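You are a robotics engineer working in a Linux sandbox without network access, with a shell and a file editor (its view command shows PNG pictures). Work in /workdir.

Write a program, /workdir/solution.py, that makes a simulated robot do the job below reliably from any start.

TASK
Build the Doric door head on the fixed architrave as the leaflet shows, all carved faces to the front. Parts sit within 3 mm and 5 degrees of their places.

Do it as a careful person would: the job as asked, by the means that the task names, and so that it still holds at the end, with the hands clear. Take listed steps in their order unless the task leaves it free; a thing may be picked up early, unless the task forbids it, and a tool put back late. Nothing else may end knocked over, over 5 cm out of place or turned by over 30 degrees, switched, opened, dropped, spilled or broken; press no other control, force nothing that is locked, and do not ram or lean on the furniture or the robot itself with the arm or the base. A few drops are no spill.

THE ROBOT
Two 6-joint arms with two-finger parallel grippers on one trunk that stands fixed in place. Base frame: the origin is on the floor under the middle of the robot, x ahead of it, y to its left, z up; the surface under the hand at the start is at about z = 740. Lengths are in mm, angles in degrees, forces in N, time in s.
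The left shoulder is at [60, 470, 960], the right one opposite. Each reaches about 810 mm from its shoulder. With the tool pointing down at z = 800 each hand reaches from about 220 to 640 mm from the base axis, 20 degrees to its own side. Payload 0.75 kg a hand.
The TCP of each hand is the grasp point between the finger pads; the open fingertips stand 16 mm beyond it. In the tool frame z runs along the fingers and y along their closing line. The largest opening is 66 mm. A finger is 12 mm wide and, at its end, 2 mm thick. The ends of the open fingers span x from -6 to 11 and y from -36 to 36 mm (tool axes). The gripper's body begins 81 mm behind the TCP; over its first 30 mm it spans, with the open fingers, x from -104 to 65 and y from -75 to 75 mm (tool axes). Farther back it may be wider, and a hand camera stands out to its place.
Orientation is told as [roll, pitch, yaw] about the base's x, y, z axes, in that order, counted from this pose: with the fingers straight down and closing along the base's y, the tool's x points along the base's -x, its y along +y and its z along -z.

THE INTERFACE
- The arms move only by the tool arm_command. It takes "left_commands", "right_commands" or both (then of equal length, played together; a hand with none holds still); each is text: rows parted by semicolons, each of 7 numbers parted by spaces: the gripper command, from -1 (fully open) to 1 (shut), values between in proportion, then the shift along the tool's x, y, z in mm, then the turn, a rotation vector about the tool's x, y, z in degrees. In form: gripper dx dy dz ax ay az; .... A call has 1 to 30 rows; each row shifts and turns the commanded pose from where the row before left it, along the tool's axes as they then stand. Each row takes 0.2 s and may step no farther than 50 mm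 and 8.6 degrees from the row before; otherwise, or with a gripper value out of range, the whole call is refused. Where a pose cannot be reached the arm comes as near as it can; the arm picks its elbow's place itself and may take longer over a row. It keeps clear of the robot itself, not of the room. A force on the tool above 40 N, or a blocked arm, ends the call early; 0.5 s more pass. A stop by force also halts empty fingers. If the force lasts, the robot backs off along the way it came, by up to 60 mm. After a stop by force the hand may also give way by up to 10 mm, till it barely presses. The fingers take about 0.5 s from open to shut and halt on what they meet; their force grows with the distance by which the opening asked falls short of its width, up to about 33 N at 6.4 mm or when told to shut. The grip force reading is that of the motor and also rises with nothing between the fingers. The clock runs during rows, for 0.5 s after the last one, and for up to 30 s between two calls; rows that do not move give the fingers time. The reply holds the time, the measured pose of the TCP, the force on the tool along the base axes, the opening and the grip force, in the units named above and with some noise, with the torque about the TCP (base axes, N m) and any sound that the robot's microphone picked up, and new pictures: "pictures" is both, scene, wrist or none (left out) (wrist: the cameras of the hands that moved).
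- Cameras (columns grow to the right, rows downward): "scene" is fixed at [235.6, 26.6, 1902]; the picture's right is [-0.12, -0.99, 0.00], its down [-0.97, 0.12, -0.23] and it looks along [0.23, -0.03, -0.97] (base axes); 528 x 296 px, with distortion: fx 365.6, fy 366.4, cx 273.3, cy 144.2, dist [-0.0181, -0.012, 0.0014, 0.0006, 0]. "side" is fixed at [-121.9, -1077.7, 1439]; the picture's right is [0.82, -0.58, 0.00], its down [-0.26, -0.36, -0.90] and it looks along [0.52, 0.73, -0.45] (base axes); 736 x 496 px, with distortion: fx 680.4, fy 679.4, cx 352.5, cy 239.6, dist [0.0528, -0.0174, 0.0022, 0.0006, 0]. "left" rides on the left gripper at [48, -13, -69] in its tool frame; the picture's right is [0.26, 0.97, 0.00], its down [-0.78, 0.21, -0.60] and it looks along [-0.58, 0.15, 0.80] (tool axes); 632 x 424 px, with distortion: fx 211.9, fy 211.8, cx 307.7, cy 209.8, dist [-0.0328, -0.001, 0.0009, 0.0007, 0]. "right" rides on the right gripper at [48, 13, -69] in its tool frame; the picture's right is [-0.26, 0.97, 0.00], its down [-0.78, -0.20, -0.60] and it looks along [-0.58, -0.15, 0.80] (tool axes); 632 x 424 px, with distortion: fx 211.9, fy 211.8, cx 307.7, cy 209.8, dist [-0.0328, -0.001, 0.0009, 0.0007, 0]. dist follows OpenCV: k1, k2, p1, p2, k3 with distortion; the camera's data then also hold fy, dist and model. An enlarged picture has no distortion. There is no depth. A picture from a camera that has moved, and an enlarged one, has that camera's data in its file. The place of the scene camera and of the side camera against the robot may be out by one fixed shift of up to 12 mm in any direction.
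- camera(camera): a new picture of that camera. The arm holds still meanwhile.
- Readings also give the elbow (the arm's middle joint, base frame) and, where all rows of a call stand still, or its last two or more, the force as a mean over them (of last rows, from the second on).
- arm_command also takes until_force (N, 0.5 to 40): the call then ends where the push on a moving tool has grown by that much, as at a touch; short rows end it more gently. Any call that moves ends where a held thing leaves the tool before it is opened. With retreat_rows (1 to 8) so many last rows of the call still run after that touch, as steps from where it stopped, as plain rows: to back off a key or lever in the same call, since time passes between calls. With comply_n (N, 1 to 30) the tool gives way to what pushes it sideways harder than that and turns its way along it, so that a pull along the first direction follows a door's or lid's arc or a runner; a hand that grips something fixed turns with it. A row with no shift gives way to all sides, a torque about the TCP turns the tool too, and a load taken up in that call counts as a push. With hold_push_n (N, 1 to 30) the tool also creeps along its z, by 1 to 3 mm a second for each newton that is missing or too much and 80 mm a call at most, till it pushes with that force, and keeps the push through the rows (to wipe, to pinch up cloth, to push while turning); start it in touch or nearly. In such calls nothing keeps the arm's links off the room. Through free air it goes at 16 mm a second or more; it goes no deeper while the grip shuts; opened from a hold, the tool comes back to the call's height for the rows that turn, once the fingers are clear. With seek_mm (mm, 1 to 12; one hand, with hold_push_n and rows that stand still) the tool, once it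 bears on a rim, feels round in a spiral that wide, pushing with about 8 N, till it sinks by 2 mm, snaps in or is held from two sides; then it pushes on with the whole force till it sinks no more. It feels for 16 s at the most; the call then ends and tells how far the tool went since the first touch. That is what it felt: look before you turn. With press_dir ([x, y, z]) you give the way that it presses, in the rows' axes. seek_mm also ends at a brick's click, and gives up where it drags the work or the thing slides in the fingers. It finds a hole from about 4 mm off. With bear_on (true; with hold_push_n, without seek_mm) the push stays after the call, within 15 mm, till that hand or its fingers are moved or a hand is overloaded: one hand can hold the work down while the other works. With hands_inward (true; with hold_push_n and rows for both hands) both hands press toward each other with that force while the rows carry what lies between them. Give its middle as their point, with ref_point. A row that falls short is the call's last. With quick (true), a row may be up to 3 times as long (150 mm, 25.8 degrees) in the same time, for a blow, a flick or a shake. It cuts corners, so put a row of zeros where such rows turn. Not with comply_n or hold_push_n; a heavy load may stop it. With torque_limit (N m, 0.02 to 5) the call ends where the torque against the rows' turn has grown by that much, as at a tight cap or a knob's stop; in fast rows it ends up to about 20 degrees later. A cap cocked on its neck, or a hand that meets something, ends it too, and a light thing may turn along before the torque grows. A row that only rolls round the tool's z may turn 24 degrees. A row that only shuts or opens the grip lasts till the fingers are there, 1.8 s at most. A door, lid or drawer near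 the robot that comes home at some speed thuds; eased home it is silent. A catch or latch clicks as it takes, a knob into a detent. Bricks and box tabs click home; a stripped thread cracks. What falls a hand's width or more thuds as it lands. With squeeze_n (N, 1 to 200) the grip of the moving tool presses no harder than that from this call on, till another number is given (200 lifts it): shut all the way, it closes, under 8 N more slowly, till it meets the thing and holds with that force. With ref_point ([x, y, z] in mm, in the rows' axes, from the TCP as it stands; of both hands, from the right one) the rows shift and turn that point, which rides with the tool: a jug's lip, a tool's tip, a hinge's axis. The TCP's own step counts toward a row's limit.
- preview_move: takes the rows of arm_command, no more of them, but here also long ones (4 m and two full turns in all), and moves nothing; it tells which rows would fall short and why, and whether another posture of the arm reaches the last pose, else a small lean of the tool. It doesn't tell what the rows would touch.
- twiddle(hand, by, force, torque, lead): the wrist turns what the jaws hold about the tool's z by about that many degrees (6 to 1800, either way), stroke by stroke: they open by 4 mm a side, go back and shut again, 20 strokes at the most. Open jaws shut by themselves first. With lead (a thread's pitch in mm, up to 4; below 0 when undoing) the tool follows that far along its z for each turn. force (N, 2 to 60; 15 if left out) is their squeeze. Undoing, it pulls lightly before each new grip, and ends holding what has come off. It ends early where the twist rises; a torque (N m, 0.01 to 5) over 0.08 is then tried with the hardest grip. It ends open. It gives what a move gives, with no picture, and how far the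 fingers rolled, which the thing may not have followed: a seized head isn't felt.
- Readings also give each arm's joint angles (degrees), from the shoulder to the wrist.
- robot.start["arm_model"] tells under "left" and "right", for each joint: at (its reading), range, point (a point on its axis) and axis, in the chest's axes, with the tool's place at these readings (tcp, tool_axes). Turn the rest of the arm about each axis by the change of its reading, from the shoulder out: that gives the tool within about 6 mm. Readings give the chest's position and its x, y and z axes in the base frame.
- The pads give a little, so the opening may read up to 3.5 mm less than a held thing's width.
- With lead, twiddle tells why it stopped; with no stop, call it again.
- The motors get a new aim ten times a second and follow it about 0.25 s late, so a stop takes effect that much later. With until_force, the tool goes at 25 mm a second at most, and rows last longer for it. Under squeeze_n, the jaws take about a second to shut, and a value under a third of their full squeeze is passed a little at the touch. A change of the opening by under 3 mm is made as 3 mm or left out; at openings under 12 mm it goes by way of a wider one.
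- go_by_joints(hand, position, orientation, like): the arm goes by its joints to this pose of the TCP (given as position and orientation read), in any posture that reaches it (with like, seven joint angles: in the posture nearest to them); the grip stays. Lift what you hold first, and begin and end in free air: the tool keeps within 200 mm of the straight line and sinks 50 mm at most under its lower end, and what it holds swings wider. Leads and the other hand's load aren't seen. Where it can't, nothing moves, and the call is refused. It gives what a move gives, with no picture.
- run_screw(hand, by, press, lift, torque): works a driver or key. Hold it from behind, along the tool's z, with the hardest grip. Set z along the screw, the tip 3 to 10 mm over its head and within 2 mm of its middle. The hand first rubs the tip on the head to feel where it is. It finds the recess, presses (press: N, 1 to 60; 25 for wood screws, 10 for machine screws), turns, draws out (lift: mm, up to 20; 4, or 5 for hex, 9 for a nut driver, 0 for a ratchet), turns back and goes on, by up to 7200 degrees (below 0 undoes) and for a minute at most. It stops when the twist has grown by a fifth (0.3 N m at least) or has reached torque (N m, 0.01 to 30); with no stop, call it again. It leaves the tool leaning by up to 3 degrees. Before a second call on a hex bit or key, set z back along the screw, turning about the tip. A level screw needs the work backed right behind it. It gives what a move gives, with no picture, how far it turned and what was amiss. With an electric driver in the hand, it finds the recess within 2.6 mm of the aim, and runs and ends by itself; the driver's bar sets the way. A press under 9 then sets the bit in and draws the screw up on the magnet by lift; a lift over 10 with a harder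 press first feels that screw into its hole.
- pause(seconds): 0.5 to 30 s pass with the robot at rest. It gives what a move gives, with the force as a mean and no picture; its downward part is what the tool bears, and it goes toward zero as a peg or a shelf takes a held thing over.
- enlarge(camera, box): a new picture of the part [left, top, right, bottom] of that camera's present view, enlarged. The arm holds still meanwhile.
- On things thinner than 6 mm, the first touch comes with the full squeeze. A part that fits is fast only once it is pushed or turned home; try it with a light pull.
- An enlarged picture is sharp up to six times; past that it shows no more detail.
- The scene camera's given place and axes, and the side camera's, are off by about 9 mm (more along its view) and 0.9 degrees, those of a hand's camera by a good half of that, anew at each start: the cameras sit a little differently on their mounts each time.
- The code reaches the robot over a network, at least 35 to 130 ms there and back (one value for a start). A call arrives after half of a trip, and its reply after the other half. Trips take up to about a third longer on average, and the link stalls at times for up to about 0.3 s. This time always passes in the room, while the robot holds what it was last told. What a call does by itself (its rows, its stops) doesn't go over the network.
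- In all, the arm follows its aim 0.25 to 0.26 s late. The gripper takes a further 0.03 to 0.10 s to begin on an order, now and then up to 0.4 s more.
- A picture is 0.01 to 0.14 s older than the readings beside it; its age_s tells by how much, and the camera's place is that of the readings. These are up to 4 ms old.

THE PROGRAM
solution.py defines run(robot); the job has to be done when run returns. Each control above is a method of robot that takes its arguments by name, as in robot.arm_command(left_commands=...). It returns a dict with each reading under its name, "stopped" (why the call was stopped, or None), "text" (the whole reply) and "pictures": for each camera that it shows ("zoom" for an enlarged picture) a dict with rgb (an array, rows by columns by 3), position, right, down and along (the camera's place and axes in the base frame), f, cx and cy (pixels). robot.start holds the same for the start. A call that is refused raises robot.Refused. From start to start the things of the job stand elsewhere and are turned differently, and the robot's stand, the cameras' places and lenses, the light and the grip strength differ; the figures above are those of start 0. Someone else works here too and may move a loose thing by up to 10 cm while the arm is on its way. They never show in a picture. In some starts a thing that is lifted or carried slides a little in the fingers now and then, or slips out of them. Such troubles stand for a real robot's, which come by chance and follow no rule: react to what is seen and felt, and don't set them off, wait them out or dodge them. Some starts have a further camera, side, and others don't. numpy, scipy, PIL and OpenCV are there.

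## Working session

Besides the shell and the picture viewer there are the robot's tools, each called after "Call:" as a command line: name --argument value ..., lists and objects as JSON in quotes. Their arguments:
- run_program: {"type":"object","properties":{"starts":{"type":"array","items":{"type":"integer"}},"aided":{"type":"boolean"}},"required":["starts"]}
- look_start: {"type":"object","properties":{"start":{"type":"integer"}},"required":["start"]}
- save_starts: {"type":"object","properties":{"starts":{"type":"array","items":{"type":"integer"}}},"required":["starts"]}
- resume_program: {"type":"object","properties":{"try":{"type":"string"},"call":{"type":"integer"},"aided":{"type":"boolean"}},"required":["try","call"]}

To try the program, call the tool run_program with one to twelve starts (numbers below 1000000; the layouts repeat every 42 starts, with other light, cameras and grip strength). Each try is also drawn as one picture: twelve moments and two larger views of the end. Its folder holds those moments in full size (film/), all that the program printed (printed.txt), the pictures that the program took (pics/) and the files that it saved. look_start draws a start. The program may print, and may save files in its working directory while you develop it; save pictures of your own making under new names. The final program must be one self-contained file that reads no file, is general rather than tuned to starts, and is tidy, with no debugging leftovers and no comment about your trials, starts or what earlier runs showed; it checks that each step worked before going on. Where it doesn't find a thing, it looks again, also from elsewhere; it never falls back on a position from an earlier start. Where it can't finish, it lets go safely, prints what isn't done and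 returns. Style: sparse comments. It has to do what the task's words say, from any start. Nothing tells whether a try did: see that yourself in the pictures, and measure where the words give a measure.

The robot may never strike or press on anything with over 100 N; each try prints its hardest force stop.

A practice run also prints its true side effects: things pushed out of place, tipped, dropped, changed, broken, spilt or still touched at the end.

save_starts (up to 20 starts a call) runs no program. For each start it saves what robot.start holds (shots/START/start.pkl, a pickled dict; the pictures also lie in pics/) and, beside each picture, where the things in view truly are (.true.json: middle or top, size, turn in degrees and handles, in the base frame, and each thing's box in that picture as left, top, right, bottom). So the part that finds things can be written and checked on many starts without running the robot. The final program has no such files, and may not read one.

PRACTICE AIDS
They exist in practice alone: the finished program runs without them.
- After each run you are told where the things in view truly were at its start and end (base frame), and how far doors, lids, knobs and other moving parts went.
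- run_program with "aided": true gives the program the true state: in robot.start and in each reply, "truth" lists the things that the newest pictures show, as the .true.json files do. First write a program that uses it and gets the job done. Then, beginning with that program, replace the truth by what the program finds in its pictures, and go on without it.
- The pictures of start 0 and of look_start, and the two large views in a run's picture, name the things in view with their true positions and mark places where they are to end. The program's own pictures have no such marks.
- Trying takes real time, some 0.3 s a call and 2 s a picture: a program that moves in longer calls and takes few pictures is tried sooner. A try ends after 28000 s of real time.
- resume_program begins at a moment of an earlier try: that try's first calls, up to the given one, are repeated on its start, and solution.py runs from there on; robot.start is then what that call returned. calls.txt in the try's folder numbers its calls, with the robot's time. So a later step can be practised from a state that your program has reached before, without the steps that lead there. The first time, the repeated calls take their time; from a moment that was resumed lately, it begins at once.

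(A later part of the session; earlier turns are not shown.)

```bash
cd /workdir && cat src/world.py
```

```text
from planning import *
from scipy.spatial.transform import Rotation


# ---------------------------------------------------------------- what stands where

COUNTS = dict(triglyph=4, panel=3, band=1, dentil=8, corona=1, crown=1)
ENTRY = dict(triglyph=12.0, panel=FRIEZE_H, band=12.0, dentil=BAND_H - SLOT_Z, corona=9.0, crown=9.0)
STOPS = dict(panel=(0, 10, 20, 28, 36, 44), dentil=(0, 6))
AIM_Y = dict(triglyph=-0.4, panel=-0.4)
DROOP = pose(rx(3.7), (0, 0.5, 0))
HALF_TURN = pose(rz(180))
TURNS = np.array([rz(yaw) @ R for R in RESTS for yaw in range(0, 360, 12)] + list(Rotation.random(2000, 0).as_matrix()))
COVERS = dict(triglyph='band', panel='band', band='corona', dentil='corona', corona='crown')
SMALL, TWO_FACED = ('triglyph', 'panel', 'dentil'), ('triglyph', 'corona', 'crown')


class World(Arms):
    """The poses of all things, kept up to date from the scene camera and the hands' cameras."""

    def __init__(self, robot):
        super().__init__(robot)
        self.fix, self.frame, self.bodies, self.sight, self.lost = np.eye(4), None, [], None, {}
        self.reseated, self.audited, self.searches = Counter(), set(), 0
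        self.eye = vec(*robot.start['pictures']['scene']['position'])

    def parts(self, kind):
        return [b for b in self.bodies if b.kind == kind]

    def loose(self, *kinds):
        return [b for b in self.bodies if b.kind in kinds and b.seat is None]

    def seated(self, kind, index=0):
        return next((b for b in self.parts(kind) if b.seat == index), None)

    def remove(self, body):
        self.bodies.remove(body)
        self.lost[body.kind] = body.T

    def add(self, body):
        """Panels and dentils look the same upside down; they are taken to have turned as little as may be."""
        if body.kind in ('panel', 'dentil'):
            flipped = body.T @ pose(ry(180), (0, 0, body.shape.hi[2]))
            body.T = min(body.T, flipped, key=lambda T: apart(T, self.lost.get(body.kind, self.frame.T))[1])
        self.bodies.append(body)

    def free_seats(self, kind):
        return [i for i in range(COUNTS[kind]) if not self.seated(kind, i)]

    def seat_pose(self, kind, index=0, ideal=False):
        def under(other, k=0):
            body = None if ideal else self.seated(other, k)
            return body.T if body else self.seat_pose(other, k, True)

        if kind == 'triglyph':
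            return self.frame.T @ at(TENONS[index], 0, FRIEZE_Z)
        if kind == 'panel':
            a, b = (apply(inv(self.frame.T) @ under('triglyph', index + k), vec(x, 0, 0)) for k, x in ((0, 22), (1, -22)))
            return self.frame.T @ pose(rz((b - a)[1] / (b - a)[0] / RAD), np.r_[(a + b)[:2] / 2, FRIEZE_Z])
        if kind == 'band':
            return self.frame.T @ at(0, BAND_Y, FRIEZE_Z + FRIEZE_H)
        if kind == 'dentil':
            return under('band') @ at(SLOTS[index], -21.4, SLOT_Z)
        return under('band') @ at(0, CORONA_Y, BAND_H) if kind == 'corona' else under('corona') @ at(0, CROWN_Y, CORONA_H)

    def entered(self, body):
        """The free seat that a part has gone some way into, or None."""
        for index in self.free_seats(body.kind):
            off = apply(body.T, body.shape.corners) - apply(self.seat_pose(body.kind, index), body.shape.corners)
            if norm(off[:, :2]).max() < 6 and -6 < off[:, 2].mean() < 0.8 * ENTRY[body.kind]:
                return index
        return None

    def rest(self, kind, index, ideal=False):
        """The pose of a seated part and its covariance; a dentil hangs forward in its slot."""
        T = self.seat_pose(kind, index, ideal)
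        if kind == 'dentil':
            return T @ DROOP, spread((0.3, 0.3, 0.15), (0.3, 0.8, 0.4))
        return T, spread((0.3, 0.3, 0.15), (0.05, 0.2, 0.08) if kind in BOARDS else 0.3)

    def obstacles(self, arms, without=None):
        fixtures = [apply(self.both[0].base(), box(-200, 188, -700, 700, 0, 836))]
        for arm in self.both:
            (x, y, _), side = arm.chain.shoulder, arm.side
            fixtures.append(apply(arm.base(), box(x - 100, x + 100, y - 100, y + 100, 0, 1020)))
            if arm not in arms:
                fixtures.append(apply(arm.base(), box(x - 100, x + 85, 120 * side, y, 0, 1350)))
        return Obstacles([b for b in self.bodies if b is not without and all(b is not arm.held for arm in arms)], fixtures)

    def first_survey(self):
        pic = overhead(self.robot, self.fix)
        C = pic.given
        for again in (False, True):
            view = TopView(pic, C)
            found = [b for kind in TINTS for b in view.find(kind, COUNTS.get(kind, 1))]
            parts = [b for b in found if b.kind != 'leaflet']
            if len(parts) < 5 or not any(b.kind == 'architrave' for b in parts):
                raise Setback('the architrave and its parts are not to be seen')
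            priors = {b: (b.T, spread((80, 80, 0.2), (0.2, 0.2, 80))) for b in parts}
            fit = Fit([pic], C, (pic.given, spread((6, 6, 16), 0.7)), parts, priors, (), (6, 5, 4, 3, 2, 1.5, 1, 0.8)[4 * again:], 150)
            C = fit.C
            note('scene', offset(C, pic.given, C[:3, 3]), fit.score)  #D
        self.fix, self.bodies = C @ inv(pic.given) @ self.fix, found
        self.frame = self.parts('architrave')[0]
        for b in parts:
            b.T = laid(b.shape, rz(rotvec(fit.T[b][:3, :3])[2]), np.r_[apply(fit.T[b], b.shape.middle)[:2], TABLE_Z])
        for b in parts:
            self.tell_front(b, pic, C)
        keep('survey', pic, C, found)  #D

    def survey(self):
        """Finds the parts anew that are no longer where they were."""
        pic = overhead(self.robot, self.fix)
        view = TopView(pic, pic.given)
        for b in [b for b in self.bodies if b.seat is not None and not self.seated(COVERS.get(b.kind))]:
            fit = Fit([pic], pic.given, None, [b], {b: (b.T, spread(1, 0.3))}, self.surroundings(b), (2, 1.2, 0.8), 200)
            note('  stays', b.kind, b.seat, fit.score, fit.count[b])  #D
            b.doubtful = fit.count[b] > 25 and fit.score < 0.33
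            if b.doubtful and fit.score < 0.15:
                self.remove(b)
        for b in self.bodies:
            if b.perched or b.kind not in COUNTS:
                view.claim(b)
        for b in [b for kind in TINTS if kind in COUNTS for b in self.parts(kind) if not b.perched]:
            score, now = view.refine(b, view.tint(b.kind))
            mm, deg = apart(b.T, now.T)
            note('  still', b.kind, score, mm, deg)  #D
            if score > (0.4 if b.kind in ('band', 'corona') else 0.25) and mm < 6 and deg < 10:
                b.T = now.T if mm > 1.5 or deg > 2 else b.T
                view.claim(b)
            else:
                self.remove(b)
        for kind in TINTS:
            for b in view.find(kind, COUNTS.get(kind, 1) - len(self.parts(kind)), kind in COUNTS):
                self.add(b)
                b.doubtful = kind in COUNTS
                self.tell_front(b, pic, pic.given)
        keep('survey', pic, pic.given, self.bodies)  #D

    def tell_front(self, body, pic, C):
        """The crown's front shows by its outline, the corona's by its pins and a triglyph's by its grooves."""
        def suits(T):
            if body.kind == 'crown':
                view = TopView(pic, C)
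                return view.slide(body.moved(T), view.tint('crown'), 4)[0]
            P = lattice((-122, -120, -118, 118, 120, 122), (-6, -4, -2), [CORONA_H + 5])
            return sample(pic.red, pic.project(apply(inv(C) @ T, P))[None]).mean()

        if body.kind == 'triglyph':
            if body.T[:2, 1] @ body.T[:2, 3] < 0:
                body.T = body.T @ HALF_TURN
            body.facing = 4.0
            self.refit(body, [pic], C, [b for b in self.bodies if b is not body], spread((3, 3, 0.1), (0.1, 0.1, 3)))
        elif body.kind in TWO_FACED:
            lead = suits(body.T) - suits(body.T @ HALF_TURN)
            body.T, body.facing = body.T if lead > 0 else body.T @ HALF_TURN, 400 * abs(lead)
            note('   facing', body.kind, 400 * lead)  #D

    def all_in_place(self):
        """Whether the scene camera shows no bare table where a loose part should lie."""
        pic = Picture(self.robot.camera(camera='scene')['pictures']['scene'])

        def redness(P):
            uv = pic.project(apply(inv(self.fix @ pic.given), P))
            return sample(pic.red, uv[None])[0][pic.inside(uv)]

        table = np.percentile(redness(lattice(range(240, 800, 20), range(-500, 500, 20), [TABLE_Z])), 30)
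        for b in self.bodies:
            if b.seat is None and b.kind in COUNTS:
                reach = max(b.shape.hi[0] - 40, 0)
                red = redness(apply(b.T, b.shape.middle + np.outer((-1.15, 0, 1.15), (reach, 0, 0)))) - table
                if (red < 0.06).any():
                    note('MOVED', b.kind, b.middle, 100 * red)  #D
                    return False
        return True

    def refit(self, body, pics, C, others, cov, guesses=(), sigmas=(3, 2, 1.3, 0.8)):
        """Fits one body anew, also turned round if its faces can be mistaken."""
        def fitted(T):
            guess = body.moved(T)
            return Fit(pics, C, None, [guess], {guess: (T, cov)}, others, sigmas)

        fit = max(map(fitted, [body.T, *guesses]), key=lambda f: f.support)
        if body.kind in TWO_FACED and body.facing < 30 and fit.score > 0.15:
            other = fitted(fit.bodies[0].T @ HALF_TURN)
            body.facing += fit.support - other.support
            note('   facing', body.kind, fit.support, other.support, body.facing)  #D
            if body.facing < 0:
                fit, body.facing = other, -body.facing
        note('  refit', body.kind, fit.score, int(sum(fit.count.values())), offset(fit.bodies[0].T, body.T, body.middle))  #D
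        if fit.score > 0.2:
            body.T = fit.bodies[0].T
        return fit

    def look(self, arm, focus=None, skip=None):
        """Corrects the arm's calibration by the things that its camera sees; `focus` points get an enlarged picture."""
        pics = [Picture(self.robot.camera(camera=arm.name)['pictures'][arm.name])]
        wide = pics[0]
        arm.q = arm.chain.joints(wide.given @ inv(arm.lens))
        C, doubt, _ = arm.expect(arm.q)
        if focus is not None:
            uv = np.clip(wide.project(apply(inv(C), focus)), 0, wide.size)
            size = np.round(wide.size * max(((np.ptp(uv, axis=0) + 30) / wide.size).max(), 0.3))
            corner = np.clip(np.round((uv.min(0) + uv.max(0) - size) / 2), 0, wide.size - size)
            if size[0] < 0.8 * wide.size[0]:
                pics.append(Picture(self.robot.enlarge(camera=arm.name, box=np.r_[corner, corner + size].astype(int).tolist())['pictures']['zoom']))
        if arm.held:
            arm.held.T = arm.tool() @ arm.hold
        marks = [b for b in self.bodies if b.kind != 'leaflet' and b is not skip and all(b is not a.held for a in self.both)]
        others = [b for b in self.bodies if b not in marks] + [f for a in self.both for f in fingers(a.tool(), a.gap)]
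        priors = {b: (b.T, spread((0.9, 0.9, 0.1), (0.2, 0.2, 1.0))) if b.seat is None else self.rest(b.kind, b.seat, True)
                  for b in marks if b is not self.frame}
        d = np.sqrt(np.diag(doubt))
        blur = wide.f[0] * np.hypot(d[:3].max() / 250, d[3:].max() * RAD)
        starts = [C]
        if blur > 2.5:
            starts += rough_poses(wide, C, marks, others, 2.2 * blur + 6, d[3:].max() * vec(-1.6, -0.8, 0, 0.8, 1.6), d[:3].max() * vec(-1.2, 0, 1.2))
        sigmas = (5, 4, 3, 2.2, 1.5, 1) if blur > 2.5 else (2.5, 1.6, 1.0, 0.8)
        fit = max((Fit([wide], start, (C, doubt), marks, priors, others, sigmas, 150) for start in starts), key=lambda f: f.support)
        if len(pics) > 1 or blur > 2.5:
            fit = Fit(pics, fit.C, (C, doubt), marks, priors, others, (2, 1.4, 1.0, 0.8), 300)
        good = fit.score > 0.25 and fit.support > 5
        note('  look', arm.name[0], 'blur', blur, 'score', fit.score, int(sum(fit.count.values())), offset(fit.C, C, C[:3, 3]),  #D
             [b.kind[0] + '%.0f' % (100 * fit.scores[b]) for b in marks if fit.count[b] > 30 and fit.scores[b] < 0.25])  #D
        if good:
            arm.learn(arm.q, fit.C, fit.cov[:6, :6])
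            for b in marks:
                if b.seat is not None and fit.count[b] > 100:
                    b.T = fit.T[b]
        self.sight = pics, arm.tool() @ arm.mount()
        keep('look', pics, self.sight[1], self.bodies, arm)  #D
        return good

    def surroundings(self, body):
        return [b for b in self.bodies if b is not body] + [f for a in self.both for f in fingers(a.tool(), a.gap)]

    def likeliest(self, body, guesses, cov, count=10):
        """Those of many rough poses that suit the last look best, each drawn to the edges there."""
        (pic, *_), C = self.sight
        others = [b for b in self.surroundings(body) if b.kind == 'finger' or b.shape.depth(apply(inv(b.T), body.middle)) < 60]

        def support(T):
            outline = Outline(pic, C, [body.moved(T)], others, 6.0, 100)
            if len(outline.who) < 10:
                return 0
            outline.search(12)
            outline.match(5)
            return (outline.fit - 0.25).sum()

        rough = [body.moved(T) for T in sorted(guesses, key=support)[-2 * count:]]
        fits = [Fit([pic], C, None, [b], {b: (b.T, cov)}, others, (6, 4, 3, 2), 100) for b in rough]
        return [fit.bodies[0].T for fit in sorted(fits, key=lambda f: f.support)[-3:]]

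    def inspect(self, body, cov, guesses=()):
        """Fits a body to the pictures of the last look."""
        others, (pics, C) = self.surroundings(body), self.sight
        fit = self.refit(body, pics[:1], C, others, cov, guesses)
        if len(pics) > 1 and fit.score > 0.2:
            fit = self.refit(body, pics, C, others, cov, (), (2, 1.4, 1.0, 0.8))
        keep('inspect', pics, C, [body], others)  #D
        return fit

    def locate(self, kind):
        """A small part of this kind that the last look shows where none is known, however it lies; or None."""
        (pic, *_), C = self.sight
        body, eye = Body(kind), C[:3, 3]
        view, obstacles = CloseView(pic, C, self.surroundings(body)), Obstacles(self.bodies)
        tint = view.tint(kind)
        for _, blob in list(view.blobs(tint, 0.15 * np.prod(np.sort(body.shape.hi - body.shape.lo)[:2])))[:3]:
            ray = C[:3, :3] @ pic.rays(blob)[0]
            if ray[2] < -0.25:
                seats = [self.rest(kind, i)[0] for i in self.free_seats(kind)]
                poses = [T for T in seats if norm(np.cross(body.moved(T).middle - eye, ray)) < 25]
                poses += obstacles.landings(body.shape, TURNS, eye + 90 * ray, ray)
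                tried = sorted((view.slide(body.moved(T), tint, body.shape.hi[2] * 0.7) for T in poses), key=lambda t: -t[0])
                body.T = tried[0][1].T
                guesses = self.likeliest(body, [b.T for _, b in tried[:250]], spread(5, 10), 20)
                score = self.inspect(body, spread(3, 5), guesses).score
                note('  locate', kind, blob, tried[0][0], score, body.middle, body.T[2, :3] * 10)  #D
                if score > 0.33 and view.slide(body, tint, 3)[0] > 0.27:
                    return body
        return None

    def miss(self, body, index, spot=(0, 0, 0)):
        """How far, against what is allowed, the last look shows a spot of a part from its seat; infinite if it isn't seen."""
        (seat, cov), last = self.rest(body.kind, index), body.T
        guesses = [raised(seat, h) for h in np.arange(3, ENTRY[body.kind] + 3, 4)] + [last, raised(last, -4)]
        body.T = seat
        snug = self.inspect(body, 2 * cov)
        snug_pose, body.T = body.T, seat
        free = self.inspect(body, spread(2, 2), guesses)
        note('  MISS', body.kind, index, snug.score, snug.support, offset(snug_pose, seat, apply(seat, vec(*spot))), free.score, free.support, offset(body.T, seat, apply(seat, vec(*spot))))  #D
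        if snug.score > 0.27 and (snug.support > 0.8 * free.support or body.T[2, 3] < seat[2, 3] + 0.5):
            body.T = snug_pose
        elif free.score < 0.25:
            body.T = last
            return np.inf
        e = offset(body.T, seat, apply(seat, vec(*spot)))
        return max(norm(e[:3]) / 2.3, norm(e[3:]) / 4)
```

```bash
cd /workdir && cat src/handling.py
```

```text
from world import *


# ---------------------------------------------------------------- moving, picking and placing

def own_spots(arms):
    """The point of a part's underside that each hand steers and checks."""
    return {arm: vec(-160 * arm.side * (len(arms) > 1), 0, 0) for arm in arms}


class Hands(World):
    def load_points(self, arm):
        points = hand_points(max(arm.gap, arm.opening))
        if not arm.held:
            return points
        return np.vstack([points, apply(arm.hold, arm.held.shape.P[::len(arm.held.shape.P) // 250])])

    def travel(self, arm, goal, team=()):
        for other in self.both:
            if other is not arm and other not in team and not other.parked:
                self.park(other)
        self.take_aim(arm)
        obstacles, points, end = self.obstacles([arm, *team]), self.load_points(arm), arm.joints(goal)
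        plain, wide = [arm.q, end], [arm.q, np.r_[-40 * arm.side, 5, 90, 0, 70, (arm.q[5] + end[5]) / 2], end]
        for margin, stations in ((1, plain), (0.7, plain), (0.7, wide), (0.35, plain), (0.35, wide)):
            legs = [route(arm, a, b, obstacles, points, margin) for a, b in zip(stations, stations[1:])]
            if all(legs):
                arm.parked = False
                return self.follow({arm: sum(legs, [])}, 2)
        raise Setback('there is no way for the %s hand' % arm.name)

    def park(self, arm):
        self.travel(arm, arm.tool(vec(-90 * arm.side, -20, 135, 0, 65, 0)), team=self.both)
        arm.parked = True

    def rise(self, arms, by):
        n = int(by / min(10, *(stride(arm, arm.q[2]) for arm in arms))) + 1
        self.follow({arm: [arm.joints(lifted(arm, arm.tool(), by * (i + 1) / n)) for i in range(n)] for arm in arms}, 2)

    def withdraw(self, arm):
        arm.bias = np.zeros(6)
        self.grip({arm: max(arm.opening, arm.gap + 8)})
        self.rise([arm], 60)

    def calibrate(self, arm):
        """Looks at the architrave from the postures that are still the least certain."""
        marks = apply(self.frame.T, self.frame.shape.P[::100])
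        lens = Picture(self.robot.start['pictures'][arm.name])
        views = []
        for (x, y), (lean, tilt), roll in product(((440, 230), (520, 150), (400, 80), (470, 330)),
                                                  ((0, 5), (0, 40), (-45, 35), (45, 35)), range(0, 360, 40)):
            heading = np.arctan2(y * arm.side - arm.chain.shoulder[1], x - arm.chain.shoulder[0]) / RAD
            T = pose(rz(heading + lean) @ ry(-tilt) @ rz(roll - lean) @ DOWN, (x, y * arm.side, 915))
            q, Q = arm.joints(T), apply(inv(T @ arm.lens), marks)
            in_view = (lens.inside(lens.project(Q), 40) & (Q[:, 2] > 50)).mean()
            if arm.chain.allows(q, -12) and apply(T, PALM)[:, 2].min() > 880 and in_view > 0.45:
                views.append(q)
        good = 0
        for _ in range(12):
            doubts = [np.linalg.slogdet(arm.expect(q)[1])[1] for q in views]
            q = views.pop(int(np.argmax(doubts) if good else np.argmin([norm(v[3:] - (0, 70, 0)) for v in views])))
            self.travel(arm, arm.tool(q))
            good += self.look(arm)
            if good == 6:
                arm.calibrated = True
                note('calib', arm.x[:18])  #D
                return
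        raise Setback('the %s hand cannot find its bearings' % arm.name)

    def views(self, arm, spot, slant):
        """Tool poses from which the hand's camera sees a spot over the fingers, those first that dip by about the slant."""
        obstacles, views = self.obstacles([arm]), []
        for heading, dip, distance in product(range(-100, 101, 20), (5, 15, 25, 35, 50, 70), (170, 230)):
            R = rz(heading) @ ry(dip - 78) @ DOWN
            T = pose(R, spot - distance * (rz(heading) @ ry(dip))[:, 0] - R @ arm.lens[:3, 3])
            P = apply(T, hand_points(arm.OPEN))
            if arm.chain.allows(arm.joints(T), -8) and min(obstacles.clearance(P), P[:, 2].min() - TABLE_Z) > 25:
                hidden = cast(self.bodies, apply(T, arm.lens[:3, 3]), (rz(heading) @ ry(dip)).T[:1])[0][0] < distance - 45
                views.append((abs(heading) / 2 + abs(dip - slant) + distance / 6 + 200 * hidden, T))
        return [T for _, T in sorted(views, key=lambda v: v[0])]

    def watch(self, arm, spot, rank=0):
        views = self.views(arm, spot, 0)
        if not views:
            raise Setback('the %s hand has no view' % arm.name)
        self.travel(arm, views[7 * rank % len(views)])

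    def lose(self, body, why):
        self.remove(body)
        raise Setback(why % body.kind)

    def overlap(self, body, tool):
        """How far the fingers reach below the top of a body."""
        near = apply(body.T, body.shape.P[::7])
        near = near[norm(near - tool[:3, 3]) < 70]
        return near[:, 2].max(initial=TABLE_Z) - apply(tool, FINGER)[:, 2].min()

    def pick(self, body, grasps, chosen):
        """Takes a part by a grasp for each hand; False if a close look shows it turned otherwise than planned for."""
        arms, goals, planned = list(chosen), {}, body.T
        note('PICK', body.kind, body.middle, [(a.name[0], g, grasps.width[g], apply(grasps.T[g], PAD), (body.T @ grasps.taking[g])[:3, 2]) for a, g in chosen.items()])  #D
        flat = np.abs(body.T[2, :3]).max() > 0.999 and not body.perched
        for arm, g in chosen.items():
            goal = body.T @ grasps.taking[g]
            arm.opening = grasps.opening[g]
            self.travel(arm, lifted(arm, goal, max(self.overlap(body, goal) + 20, 40)), team=list(goals))
            self.look(arm, skip=body)
            if self.inspect(body, spread((4, 4, 0.5), (0.4, 0.4, 4)) if flat else spread(4, 6)).score < 0.27:
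                self.lose(body, 'the %s is not where it was')
            if apart(planned, body.T)[1] > 12:
                return False
            goals[arm] = body.T @ grasps.taking[g]
        play = min(grasps.opening[g] - grasps.width[g] for g in chosen.values()) / 2
        slack = (2, min(0.35 * play, 1.5), 1.8)
        if play < 4.5:
            above = {arm: raised(T, self.overlap(body, T) + 5) for arm, T in goals.items()}
            self.glide(above)
            self.settle(above, (3, slack[1], 3), 1.0)
        self.glide(goals, 8)
        if self.settle(goals, slack, 1.2, tries=3) > 3:
            raise Setback('the hand does not get to the %s' % body.kind)
        tools = {arm: arm.tool() for arm in arms}
        self.grip({arm: 0 for arm in arms})
        note('  gaps', [a.gap for a in arms])  #D
        if any(not -5 < arm.gap - grasps.width[g] < 4 for arm, g in chosen.items()):
            self.grip({arm: grasps.opening[g] for arm, g in chosen.items()})
            raise Setback('the %s was missed' % body.kind)
        for arm, g in chosen.items():
            miss = inv(tools[arm]) @ goals[arm]
            arm.held, arm.release = body, grasps.opening[g]
            arm.hold = arm.taken = pose(ry(rotvec(miss[:3, :3])[1]), miss[:3, 3] * (1, 0, 1)) @ inv(grasps.T[g])
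        body.seat = None
        return True

    def lift_clear(self, arms):
        body, obstacles = arms[0].held, self.obstacles(arms)
        P = apply(body.T, body.shape.P[::9])
        by = next((h for h in range(30, 90, 10) if obstacles.clearance(P + (h - 8) * UP) > 4), 90)
        self.rise(arms, by + 15 * (body.kind in BOARDS))

    def check_hold(self, arm, focus=None):
        """Looks, and measures anew how the part sits in the fingers; False if that stays in doubt."""
        self.look(arm, focus)
        body, R, pad = arm.held, np.kron(np.eye(2), arm.tool()[:3, :3]), apply(arm.tool(), PAD)
        # the few edges of a dentil are easily mistaken for one another, so it is sought near to how it was taken
        tiny = body.kind == 'dentil'
        held = body.T = arm.tool() @ (arm.taken if tiny else arm.hold)
        lever = np.eye(6)
        lever[:3, 3:] = np.cross(np.eye(3), body.middle - pad).T * RAD
        cov = lever @ R @ spread((2.5, 0.6, 2.5), (1.5, 4, 1.5)) @ R.T @ lever.T
        fit = self.inspect(body, cov / 6 if tiny else cov)
        if fit.score < (0.29 if tiny else 0.42):
            near, body.T = body.T, held
            down = unit(-arm.tool()[2, :3] * (1, 0, 1))
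            slides = [nudge(held, R @ np.r_[ry(90) @ down * across + down * along, 0, turn, 0], pad) for along, across, turn in
                      product(range(-5, min(int(body.shape.hi[2] / 2), 30) + 1, 5), range(-10, 11, 5), range(-36, 37, 9))]
            slid = self.inspect(body, cov, self.likeliest(body, slides, 3 * cov))
            if slid.score > max(fit.score, 0.3) and slid.support > 1.4 * max(fit.support, 5):
                arm.taken = inv(arm.tool()) @ body.T
            else:
                body.T = near
                if fit.score < 0.23:
                    return False
        arm.hold = inv(arm.tool()) @ body.T
        mm, deg = apart(held, body.T)
        return not tiny or (mm < 6 and deg < 10)

    def check_holds(self, arms, focus=None):
        for arm in arms:
            if not self.check_hold(arm, focus and focus[arm]):
                raise Setback('the %s does not sit well in the hand' % arm.held.kind)
        along = (inv(arms[0].tool() @ arms[0].hold) @ arms[-1].tool() @ arms[-1].hold)[0, 3] / 2
        for arm, shift in zip(arms, (along, -along)):
            arm.hold = arm.hold @ at(shift)

    def draw_in(self, arm):
        """Brings a small part low over the table to the near side of the work."""
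        far = arm.held.middle[0] - self.frame.middle[0] + 70
        if far > 30 and arm.held.kind not in BOARDS and arm.held.middle[2] < TABLE_Z + 100:
            for aside in (0, 50, 100):
                end = arm.joints(at(-far, aside * arm.side) @ arm.tool())
                path = arm.chain.allows(end) and route(arm, arm.q, end, self.obstacles([arm]), self.load_points(arm), 1, BOWS[:3])
                if path:
                    return self.follow({arm: path})

    def carry(self, arms, T):
        if len(arms) == 1:
            self.draw_in(arms[0])
            return self.travel(arms[0], lifted(arms[0], T @ inv(arms[0].hold), 4))
        paths = shared_route(arms, raised(T, 4), self.obstacles(arms))
        if not paths:
            raise Setback('there is no way for the %s' % arms[0].held.kind)
        self.follow(paths, 2)

    def let_go(self, arms):
        body = arms[0].held
        for arm in arms:
            arm.held, arm.bias, arm.heading = None, np.zeros(6), np.zeros(6)
        self.send({arm: [arm.q + arm.sag(arm.q)] for arm in arms}, 0)
        self.grip({arm: arm.release for arm in arms})
        self.rise(arms, max(max(self.overlap(body, arm.tool()) for arm in arms), 0) + 14)

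    def put_down(self, arms, T):
        body = arms[0].held
        note('PUT', body.kind, T[:3, 3], rotvec(T[:3, :3]))  #D
        self.carry(arms, raised(T, 22))
        for arm in arms:
            self.check_hold(arm)
        tips = min(apply(T @ inv(arm.hold), hand_points(arm.gap))[:, 2].min() for arm in arms)
        for height, step in ((6, 12), (-3, 3)):
            self.glide({arm: raised(T, height + max(TABLE_Z + 2 - tips, 0)) @ inv(arm.hold) for arm in arms}, step)
        self.leave(arms, T[:3, :3])

    def leave(self, arms, R):
        body = arms[0].held
        T = laid(body.shape, R, np.r_[body.middle[:2], TABLE_Z])
        self.let_go(arms)
        body.T = T
        self.look(arms[0], skip=body)
        if self.inspect(body, spread((4, 4, 0.5), (0.4, 0.4, 4))).score < 0.27:
            self.lose(body, 'the %s did not stay where it was put')

    def insert(self, arms, index):
        """Lowers the held part into its seat as far as the fingers have room, and lets go."""
        body = arms[0].held
        entry = ENTRY[body.kind]
        spots = own_spots(arms)

        def goals(height):
            return {arm: self.seat_pose(body.kind, index) @ at(0, AIM_Y.get(body.kind, 0), height) @ inv(arm.hold) for arm in arms}

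        def points():
            return {arm: apply(arm.hold, spots[arm]) for arm in arms}

        def errors():
            return {arm: offset(T, arm.tool(), apply(arm.tool(), points()[arm])) for arm, T in goals(0).items()}

        def measure():
            over = raised(self.seat_pose(body.kind, index), entry - 12)
            feet = {arm: body.shape.P[(body.shape.P[:, 2] < 23) & (np.abs(body.shape.P[:, 0] - spots[arm][0]) < 70)] for arm in arms}
            self.check_holds(arms, {arm: np.vstack([apply(arm.tool() @ arm.hold, P), apply(over, P)]) for arm, P in feet.items()})

        def feel():
            """Presses lightly and steers while the part bears on the rim."""
            for push in (None, 1, 1, 1.5, 1.5, 1.5, 0):
                paths = {}
                for arm, e in errors().items():
                    note('   feel', arm.name[0], e + (0, 0, entry, 0, 0, 0))  #D
                    if -e[2] > entry - 2.5:
                        e[:3] = *(e[:2] * (1 if push is None else 1.5)), e[2] + entry - 4 if push is None else -push
                        change = arm.correction(e, apply(arm.tool(), points()[arm]), np.diag(1 / vec(0.2, 0.2, 0.6, 0.5, 0.5, 0.5)))
                        paths[arm] = [arm.q + change / 2, arm.q + change]
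                if not paths or push == 0:
                    return not paths
                self.follow(paths)

        def rub(radius):
            ring = [at(*(rz(45 * k)[:2, 0] * radius * min(k, 16 - k, 3) / 3), -1) for k in range(1, 17)]
            self.follow({arm: [arm.joints(D @ arm.tool()) for D in ring] for arm in arms}, learn=0)
            note('   rub', [e + (0, 0, entry, 0, 0, 0) for e in errors().values()])  #D
            return all(-e[2] < entry - 2.5 for e in errors().values())

        def is_in():
            if body.kind == 'dentil':
                # too little of it shows in its slot, so the depth that the hand gets to has to tell
                self.glide(goals(entry - 12), 4, learn=0)
                note('   in', [e + (0, 0, entry, 0, 0, 0) for e in errors().values()])  #D
                return all(-e[2] < entry - 4.5 for e in errors().values())
            measure()
            note('   in', [e + (0, 0, entry, 0, 0, 0) for e in errors().values()])  #D
            reach = 33 * RAD * (body.kind == 'panel')
            return all(norm(e[:2]) < 4 and reach * abs(e[3]) - e[2] < entry - 1 and norm(e[3:]) < 5 for e in errors().values())

        def lowest():
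            seat, obstacles = self.seat_pose(body.kind, index), self.obstacles(arms)
            for stop in STOPS.get(body.kind, (0,)):
                low, least = body.moved(raised(seat, stop or 3)), 1.1 if body.kind == 'panel' else -0.5
                if all(np.isfinite(held_as(arm).costs(arm, low, obstacles, entry + 5 - stop, least)[0]) for arm in arms):
                    return stop
            raise Setback('the %s cannot be seated as it is held' % body.kind)

        def lower(stop):
            """False if the part goes astray on the way, or nothing bears it where its seat should."""
            if entry - stop > 30:
                self.glide(goals(entry - 12), 4, learn=0)
                if not is_in():
                    return False
            for extra in (3, 6, 10, 14):
                self.glide(goals(stop - extra + 3 * (stop > 0)), 5, learn=0)
                note('   down', list(errors().values()))  #D
                if all(-e[2] < stop + (3 if stop else 1.2) for e in errors().values()):
                    break
                if extra > 3:
                    rub(1.5)
            hidden = body.kind in ('panel', 'dentil')
            return (hidden or is_in()) and all(e[2] < 4.5 for e in errors().values())

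        measure()
        for attempt in range(5):
            stop = lowest()
            note('INSERT', body.kind, index, stop)  #D
            self.glide(goals(entry + 5), 6)
            free = np.isfinite(self.settle(goals(entry + 5), (1, 1, 3), 1.0, np.eye(3), points(), 2))
            measure()
            free = free and np.isfinite(self.settle(goals(entry + 4), (0.5, 0.5, 2.5), 0.7, np.eye(3), points(), 3))
            if free and (feel() or rub(2 + 0.5 * attempt)) and is_in() and lower(stop):
                break
            for arm in arms:
                arm.bias = np.zeros(6)
            self.rise(arms, max(entry + 7 + e[2] for e in errors().values()) if free else 12)
            measure()
        else:
            raise Setback('the %s does not go in' % body.kind)
        self.let_go(arms)
        misses = []
        for arm in arms:
            self.look(arm, skip=body)
            misses.append(self.miss(body, index, spots[arm]))
        if max(misses) > 1:
            self.confirm(body, index, arms)
        body.seat = index

    def press(self, body, index):
        """Pushes a part that sticks on the way into its seat home with the shut fingers; False if they have no room."""
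        seat, poses = self.seat_pose(body.kind, index), PRESSES[body.kind]
        obstacles, low = self.obstacles(self.both, body), body.moved(seat)
        height = max(body.T[2, 3] - seat[2, 3], 0)
        costs = np.array([poses.costs(arm, low, obstacles, height + 20) for arm in self.both])
        if np.isinf(costs.min()):
            return False
        side, g = np.unravel_index(costs.argmin(), costs.shape)
        arm, end = self.both[side], seat @ poses.T[g]
        note('PRESS', body.kind, index, height, arm.name, costs.min(), end[:3, 2])  #D
        arm.opening = 0
        self.travel(arm, raised(end, height + 20))
        self.look(arm, skip=body)
        self.glide({arm: raised(end, height + 3)}, 6)
        if self.settle({arm: raised(end, height + 3)}, (1.2, 1.2, 2.5), 2, np.eye(3)) < 3:
            self.glide({arm: raised(end, -14)}, 4, learn=0)
            note('   pressed', offset(end, arm.tool(), apply(arm.tool(), PAD)))  #D
        arm.bias = np.zeros(6)
        self.rise([arm], height + 25)
        return True

    def tolerance(self, kind, index):
        return 1 + 0.12 * min(self.reseated[kind, index], 2)

    def confirm(self, body, index, arms):
        """Looks from the front whether a part sits in its seat; if it doesn't, it counts as loose."""
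        body.seat = None
        for rank in range(2):
            misses = []
            for arm, spot in own_spots(arms).items():
                target = apply(self.seat_pose(body.kind, index), spot + body.shape.middle)
                self.watch(arm, target, rank)
                self.look(arm, target + lattice((0,), (-60, 60), (-50, 70)), body)
                misses.append(self.miss(body, index, spot))
            if max(misses) < self.tolerance(body.kind, index):
                body.seat = index
                return
        if np.isinf(min(misses)):
            self.lose(body, 'the %s is not seen in its seat')
        self.reseated[body.kind, index] += 1
        raise Setback('the %s is not seated' % body.kind)
```

```bash
cd /workdir && cat src/job.py
```

```text
from handling import *
from scipy.optimize import linear_sum_assignment


# ---------------------------------------------------------------- the job

class Job(Hands):
    REGRASP, PATIENCE = 7.0, 24

    def costs_at(self, body, T, obstacles, lift=40, grasps=None, taking=False):
        return np.array([(grasps or GRASPS[body.kind]).costs(arm, body.moved(T), obstacles, lift, taking=taking) for arm in self.both])

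    def start_costs(self, body):
        return self.costs_at(body, body.T, self.obstacles(self.both, body), taking=True)

    def seat_costs(self, body, index):
        seat, obstacles = self.seat_pose(body.kind, index), self.obstacles(self.both, body)
        costs = [self.costs_at(body, raised(seat, stop), obstacles, ENTRY[body.kind] + 12 - stop) + stop / (25 if stop > 6 else 3)
                 for stop in STOPS.get(body.kind, (0,))]
        return np.min(costs, 0) + GRASPS[body.kind].blindness(body.shape)

    def stands(self, body, rests, obstacles):
        """Poses in which a part could be put down on a free spot of the table."""
        grid, spots = lattice(range(275, 451, 25), range(-325, 326, 25), [TABLE_Z]), []
        room = obstacles.clearance(grid[:, None], 85) - np.abs(grid[:, 1]) / 20
        for i in np.argsort(-room):
            if room[i] > 25 and all(norm(grid[i] - spot) > 110 for spot in spots):
                spots.append(grid[i])
        for R, spot, yaw in product(rests, spots, range(0, 360, 30)):
            T = laid(body.shape, rz(yaw) @ R, spot)
            if obstacles.clearance(apply(T, body.shape.P[::40])) > 22:
                yield T

    def stages(self, body, obstacles):
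        """Free places for a board in front of the work and in line with it."""
        for x, y in product(range(255, 440, 15), range(-90, 91, 45)):
            T = laid(body.shape, self.frame.T[:3, :3], vec(x, self.frame.T[1, 3] + y, TABLE_Z))
            if obstacles.clearance(apply(T, body.shape.P[::20])) > 10:
                yield T

    def detour(self, body, start, finish):
        """The cheapest first grasp and stand from which the part can be seated after one or two regrasps."""
        obstacles = self.obstacles(self.both, body)
        poses, costs = [], []
        for rests in (RESTS[:1], RESTS[1:]):
            more = list(self.stands(body, rests, obstacles))
            poses, costs = poses + more, costs + [self.costs_at(body, T, obstacles) for T in more]
            table, onward = np.array(costs), finish
            for _ in range(2):
                by_stand = table + (table + onward).min((1, 2), keepdims=True) + self.REGRASP
                onward = by_stand.min(0)
                if np.isfinite((start + onward).min()):
                    side, g = np.unravel_index((start + onward).argmin(), start.shape)
                    return (start + onward).min(), side, g, poses[by_stand[:, side, g].argmin()]
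        return np.inf, None, None, None

    def advance(self, kind):
        """Seats one more part of a kind, or brings it nearer to that."""
        loose = [b for b in self.loose(kind) if b.perched] or self.loose(kind)
        for body in loose:
            index = self.entered(body)
            if index is not None and self.reseated[kind, index] % 3 and self.press(body, index):
                return self.check_seat(body, index)
        seats = self.free_seats(kind)
        starts, ends = [self.start_costs(b) for b in loose], [self.seat_costs(loose[0], i) for i in seats]
        direct = np.array([[(start + end).min() for end in ends] for start in starts])
        staged = np.add.outer(*([min(c.min(), 50) for c in costs] for costs in (starts, ends))) + self.REGRASP + 5
        best = np.minimum(direct, staged)
        i, j = min(zip(*linear_sum_assignment(best)), key=lambda p: best[p] - ends[p[1]].min())
        body, stand = loose[i], None
        side, g = np.unravel_index((starts[i] + ends[j]).argmin(), ends[j].shape)
        if direct[i, j] > staged[i, j] - 3:
            cost, *choice = self.detour(body, starts[i], ends[j])
            if cost < direct[i, j]:
                side, g, stand = choice
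            elif np.isinf(direct[i, j]):
                if self.clear_round([body], 80) or self.shove(body):
                    return
                raise Setback('no grasp is found for a %s' % kind)
        note('PLAN', kind, seats[j], direct[i, j], staged[i, j], starts[i][side, g], ends[j][side, g], stand is not None)  #D
        self.move(body, GRASPS[kind], {self.both[side]: g}, stand, seats[j])

    def move_off(self, body, wanted, gap=0):
        """Puts a small part down elsewhere, `gap` mm clear of the wanted places; False if it can't be."""
        obstacles, start = self.obstacles(self.both, body).plus(wanted), self.start_costs(body)
        if np.isinf(start.min()):
            return False
        plans = [(start + self.costs_at(body, T, obstacles) + sum(apart(T, body.T)) / 50 + 2 * (T[0, 3] < 330), T)
                 for T in self.stands(body, [body.lie], obstacles) if Obstacles(wanted).clearance(T[None, :3, 3], 200) > gap + 30]
        costs, stand = min(plans, key=lambda p: p[0].min(), default=(start + np.inf, None))
        if np.isinf(costs.min()):
            return False
        side, g = np.unravel_index(costs.argmin(), costs.shape)
        self.move(body, GRASPS[body.kind], {self.both[side]: g}, stand)
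        return True

    def clear_round(self, wanted, gap):
        """Moves off the nearest of the small parts that lie within `gap` mm of the wanted places; False if there is none."""
        room = Obstacles(wanted)
        gaps = {b: room.clearance(apply(b.T, b.shape.corners), 200) for b in self.loose(*SMALL) if b not in wanted}
        return any(gaps[b] < gap and self.move_off(b, wanted, gap) for b in sorted(gaps, key=gaps.get))

    def shove(self, body):
        """Pushes a part that can't be grasped to a freer place; False if it can't be."""
        obstacles, P, plans = self.obstacles(self.both, body), apply(body.T, body.shape.P[::9]), []
        for heading in range(0, 360, 20):
            way, poses = rz(heading)[:, 1], shoves(body, heading)
            costs = self.costs_at(body, body.T, obstacles, 40, poses)
            for by in range(20, 180, 20):
                T, room = at(*way * by) @ body.T, obstacles.clearance(P + way * by, 60)
                costs = np.maximum(costs, self.costs_at(body, T, obstacles, 40, poses))
                if np.isinf(costs.min()) or room < min(obstacles.clearance(P) - 2, 3):
                    break
                if by % 40 == 0:
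                    then = min(self.costs_at(body, T, obstacles, taking=True).min(), 15) - room / 15
                    side, g = np.unravel_index(costs.argmin(), costs.shape)
                    cost = costs.min() + then + by / 50 + abs(T[0, 3] - 400) / 50
                    plans.append((cost, self.both[side], body.T @ poses.T[g], way * (by + 10)))
        if not plans:
            return False
        cost, arm, start, shift = min(plans, key=lambda p: p[0])
        note('SHOVE', body.kind, body.middle, cost, arm.name, start[:3, 3], start[:3, 2], shift)  #D
        arm.opening = 0
        self.travel(arm, lifted(arm, start, self.overlap(body, start) + 25))
        self.look(arm, skip=body)
        self.glide({arm: start}, 8)
        if self.settle({arm: start}, (3, 3, 2), 2) < 3:
            self.glide({arm: at(*shift) @ start}, 6, learn=0)
        self.take_stock()
        return True

    def make_room(self):
        """Moves a part off that would be hard to take beside the grown work; False if there is none."""
        standing = [b for b in self.bodies if b not in self.loose(*COUNTS)]
        for kinds in (('triglyph', 'panel'), ('band', 'dentil')):
            built = [Body(k, self.seat_pose(k, i, True)) for k in kinds for i in range(COUNTS[k])]
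            for body in self.loose(kinds[1]):
                now, later = (self.costs_at(body, body.T, Obstacles(standing + more), taking=True).min() for more in ([], built))
                if later > max(4, now + 1.5):
                    hindered = self.start_costs(body).min() > min(later - 1, now + 3)
                    if hindered and self.clear_round([body], 80) or self.move_off(body, built):
                        return True
        return False

    def drag(self, body, cost):
        """Draws a board along the table by its end to where it costs less to take; False if it can't be."""
        ends, obstacles = BOARDS[body.kind], self.obstacles(self.both, body)
        start, plans = self.costs_at(body, body.T, obstacles, 40, ends), []
        for way in (-1, 1):
            for by in range(20, 260, 20):
                T = body.T @ at(way * by)
                if obstacles.clearance(apply(T, body.shape.P[::5])) < min(obstacles.clearance(apply(body.T, body.shape.P[::5])) - 2, 6):
                    break
                then = self.costs_at(body, T, obstacles).min()
                if then < cost - 2 and by > 50:
                    plans.append((start + self.costs_at(body, T, obstacles, 40, ends) + 2 * then + by / 100, way * by))
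        costs, by = min(plans, key=lambda p: p[0].min(), default=(start + np.inf, 0))
        if np.isinf(costs.min()):
            return False
        side, g = np.unravel_index(costs.argmin(), costs.shape)
        arm, R = self.both[side], body.T[:3, :3]
        note('DRAG', body.kind, by)  #D
        if self.pick(body, ends, {arm: g}):
            self.glide({arm: at(*(R[:, 0] * by + 2 * UP)) @ arm.tool()}, 8, learn=0)
            self.leave([arm], R)
        return True

    def advance_board(self, kind):
        """Seats a board with both hands, or lays it down with one where both can take it."""
        body, ends = self.parts(kind)[0], BOARDS[kind]
        obstacles, seat = self.obstacles(self.both, body), self.seat_pose(kind)
        finish = self.costs_at(body, seat, obstacles, ENTRY[kind] + 16, ends)
        costs = finish + self.costs_at(body, body.T, obstacles, 40, ends)
        note('PLAN', kind, costs.min(1), finish.min(1))  #D
        if (costs.min(1) < finish.min(1) + 8).all():
            return self.move(body, ends, dict(zip(self.both, costs.argmin(1))), seat=0)
        start, plans = self.costs_at(body, body.T, obstacles), []
        lane = [body, body.moved(body.T @ at(-220 * np.sign(body.T[0, 0])))]
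        if start.min() > 5 and (self.drag(body, start.min()) or self.clear_round(lane, 12)):
            return
        for T in self.stages(body, obstacles):
            one = start + self.costs_at(body, T, obstacles)
            two = (finish + self.costs_at(body, T, obstacles, 40, ends)).min(1).sum()
            tight = 30 / obstacles.clearance(apply(T, body.shape.P[::20])) + abs(T[1, 3] - seat[1, 3]) / 100
            plans.append((one.min() + two + tight, *np.unravel_index(one.argmin(), one.shape), T))
        cost, side, g, stand = min(plans, key=lambda p: p[0], default=(np.inf, 0, 0, 0))
        if np.isfinite(cost):
            self.move(body, GRASPS[kind], {self.both[side]: g}, stand)
        elif not self.clear_round([body, body.moved(at(270 - seat[0, 3], 0, TABLE_Z - seat[2, 3]) @ seat)], 25):
            raise Setback('no grasp is found for the %s' % kind)

    def move(self, body, grasps, chosen, stand=None, seat=None):
        arms = list(chosen)
        try:
            if not self.pick(body, grasps, chosen):
                return
            self.lift_clear(arms)
            self.check_holds(arms)
            if stand is not None:
                return self.put_down(arms, stand)
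            self.carry(arms, raised(self.seat_pose(body.kind, seat), ENTRY[body.kind] + 13))
            self.insert(arms, seat)
        except Setback:
            for g in chosen.values():
                grasps.distrust(g)
            raise

    def set_aside(self, arms):
        """Puts what the hands hold down on a free spot, unless it has gone into a seat."""
        body = arms[0].held
        if self.entered(body) is not None:
            body.doubtful = True
            return self.let_go(arms)
        for arm in arms:
            arm.bias = np.zeros(6)
        self.lift_clear(arms)
        for arm in arms:
            self.check_hold(arm)
        obstacles, grasps = self.obstacles(arms), [held_as(arm) for arm in arms]
        stands = list(self.stands(body, [body.lie], obstacles))
        if body.kind in BOARDS:
            stands += list(self.stages(body, obstacles))
        for drop in (0, 8, 20):
            costs = [sum(g.costs(arm, body.moved(raised(T, drop)), obstacles, 30, 0)[0] for arm, g in zip(arms, grasps))
                     + apart(T, body.T)[1] / 30 + apart(T, body.T)[0] / 200 for T in stands]
            if np.isfinite(costs).any():
                return self.put_down(arms, stands[np.argmin(costs)])
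        raise Setback('there is no place for the %s' % body.kind)

    def clear_hands(self):
        for arm in self.both:
            if arm.held and arm.gap < 12:
                body, arm.held = arm.held, None
                if not any(other.held for other in self.both):
                    self.remove(body)
                self.withdraw(arm)
        holders = [arm for arm in self.both if arm.held]
        if holders:
            self.set_aside(holders)
        for arm in self.both:
            if not arm.parked:
                self.withdraw(arm)
        for arm in self.both:
            if not arm.parked:
                self.park(arm)

    def take_stock(self):
        self.clear_hands()
        self.survey()

    def audit(self, kind):
        """Looks over the seated parts of a kind from the front before they are covered."""
        for arm in self.both:
            parts = [b for b in self.parts(kind) if arm.side * (b.middle[1] - self.frame.T[1, 3] - 5) > 0]
            middles = np.array([b.middle for b in parts])
            self.watch(arm, middles.mean(0))
            self.look(arm, np.vstack([middles + (0, s * 50, s * 50) for s in (-1, 1)]))
            for b in [b for b in parts if self.miss(b, b.seat) > self.tolerance(kind, b.seat)]:
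                self.confirm(b, b.seat, [arm])
        self.audited.add(kind)

    def look_over(self, spot, rank=0, skip=None):
        """Looks down at a spot with the nearer hand or else the other; False if neither has a view."""
        for arm in sorted(self.both, key=lambda arm: -arm.side * spot[1]):
            views = self.views(arm, spot, 50)
            if views:
                arm.opening = arm.OPEN
                self.travel(arm, views[7 * rank % len(views)])
                self.look(arm, skip=skip)
                return True
        return False

    def check_seat(self, body, index):
        nearer = self.both[int(body.middle[1] < self.frame.T[1, 3])]
        self.confirm(body, index, self.both if body.kind in BOARDS else [nearer])

    def adopt(self, body):
        """Takes note of a stray part, which may have fallen into a seat."""
        self.add(body)
        index = self.entered(body)
        if index is not None:
            self.check_seat(body, index)

    def examine(self, body):
        """Takes a close look at a part that has come to lie somewhere new, for it may lean or lie on something."""
        body.doubtful, flat = False, body.T
        index = self.entered(body) if body.seat is None else body.seat
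        if index is not None:
            return self.check_seat(body, index)
        line = np.linspace(body.middle, self.eye, 100)[:25]
        near = Obstacles([b for b in self.bodies if b is not body]).clearance(line[:, None]) < 20
        spot = line[np.flatnonzero(near).max(initial=0)]
        for rank in range(3):
            body.T = flat
            if not self.look_over(spot, rank, body):
                return
            fit = self.inspect(body, LYING)
            if fit.score > 0.4 and fit.support > 10:
                return
            if body.kind in BOARDS:
                leans = [laid(body.shape, flat[:3, :3] @ ry(a) @ rx(b), np.r_[body.middle[:2], TABLE_Z])
                         for a, b in product(range(-24, 25, 2), range(-40, 41, 10))]
                return self.inspect(body, spread(4, 3), self.likeliest(body, leans, spread(6, 5)))
            self.bodies.remove(body)
            found = self.locate(body.kind)
            if found:
                return self.adopt(found)
            self.bodies.append(body)
            if fit.score > 0.3 and fit.support > 10:
                return
        self.bodies.remove(body)

    def search(self, kind):
        """Looks for a missing part with the hands' cameras: along the work first, then over the table."""
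        top = max(apply(b.T, b.shape.corners)[:, 2].max() for b in self.bodies if b is self.frame or b.seat is not None)
        spots = [apply(self.frame.T, vec(x, y, z)) for y, z in ((0, top - TABLE_Z), (-50, 20)) for x in (-120, 120)]
        spots += [vec(x, y, TABLE_Z) for x, y in ((280, -150), (280, 150), *product((420, 680), (-380, 380)))]
        self.searches += 1
        for spot in spots if kind not in BOARDS else ():
            body = self.look_over(spot, self.searches - 1) and self.locate(kind)
            if body:
                self.searches = 0
                return self.adopt(body)
        raise Setback('a %s is missing' % kind)

    def undone(self):
        return {kind: n - sum(b.seat is not None for b in self.parts(kind)) for kind, n in COUNTS.items()}

    def step(self):
        """Does the next thing that is to be done."""
        kind = next(k for k, n in self.undone().items() if n)
        for body in self.bodies:
            if body.doubtful:
                return self.examine(body)
        for body in self.parts('panel'):
            if body.seat is not None and {body.seat, body.seat + 1} & set(self.free_seats('triglyph')):
                body.seat = None
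        covered = dict(band='panel', corona='dentil').get(kind)
        if covered and covered not in self.audited:
            return self.audit(covered)
        if not self.all_in_place():
            raise Setback('a part has been moved')
        for other, count in COUNTS.items():
            needed = other == kind and not self.loose(kind)
            if len(self.parts(other)) < count and (needed or not self.searches):
                return self.search(other)
        for body in self.loose(*SMALL):
            if body.perched and body.kind != kind and (self.move_off(body, []) or self.shove(body)):
                return
        if kind in BOARDS:
            self.advance_board(kind)
        elif kind == 'dentil' or not self.make_room():
            self.advance(kind)

    def prepare(self):
        for arm in self.both:
            self.park(arm)
        if not self.frame:
            self.first_survey()
        for arm in self.both:
            if not arm.calibrated:
                self.calibrate(arm)

    def work(self):
        """Goes on until all is seated, or until many steps in a row have seated nothing."""
        fewest, idle, trouble = sum(COUNTS.values()), 0, False
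        while fewest and idle < self.PATIENCE:
            try:
                if not all(arm.calibrated for arm in self.both):
                    self.prepare()
                elif trouble:
                    self.take_stock()
                trouble = False
                keep('state', self)  #D
                self.step()
            except (Setback, ValueError, self.robot.Refused) as setback:
                keep('setback', setback)  #D
                print('Setback:', setback)
                trouble = True
            left = sum(self.undone().values())
            fewest, idle = min(left, fewest), idle + 1 if left >= fewest else 0

    def finish(self):
        """Takes the hands clear and tells what is left to do."""
        for _ in range(3):
            try:
                self.clear_hands()
                break
            except (Setback, ValueError, self.robot.Refused) as setback:
                print('Setback:', setback)
        left = ', '.join('%d x %s' % (n, kind) for kind, n in self.undone().items() if n)
        print('Not seated: ' + left if left else 'The door head is built.')


def run(robot):
    job = Job(robot)
    job.work()
    job.finish()
```

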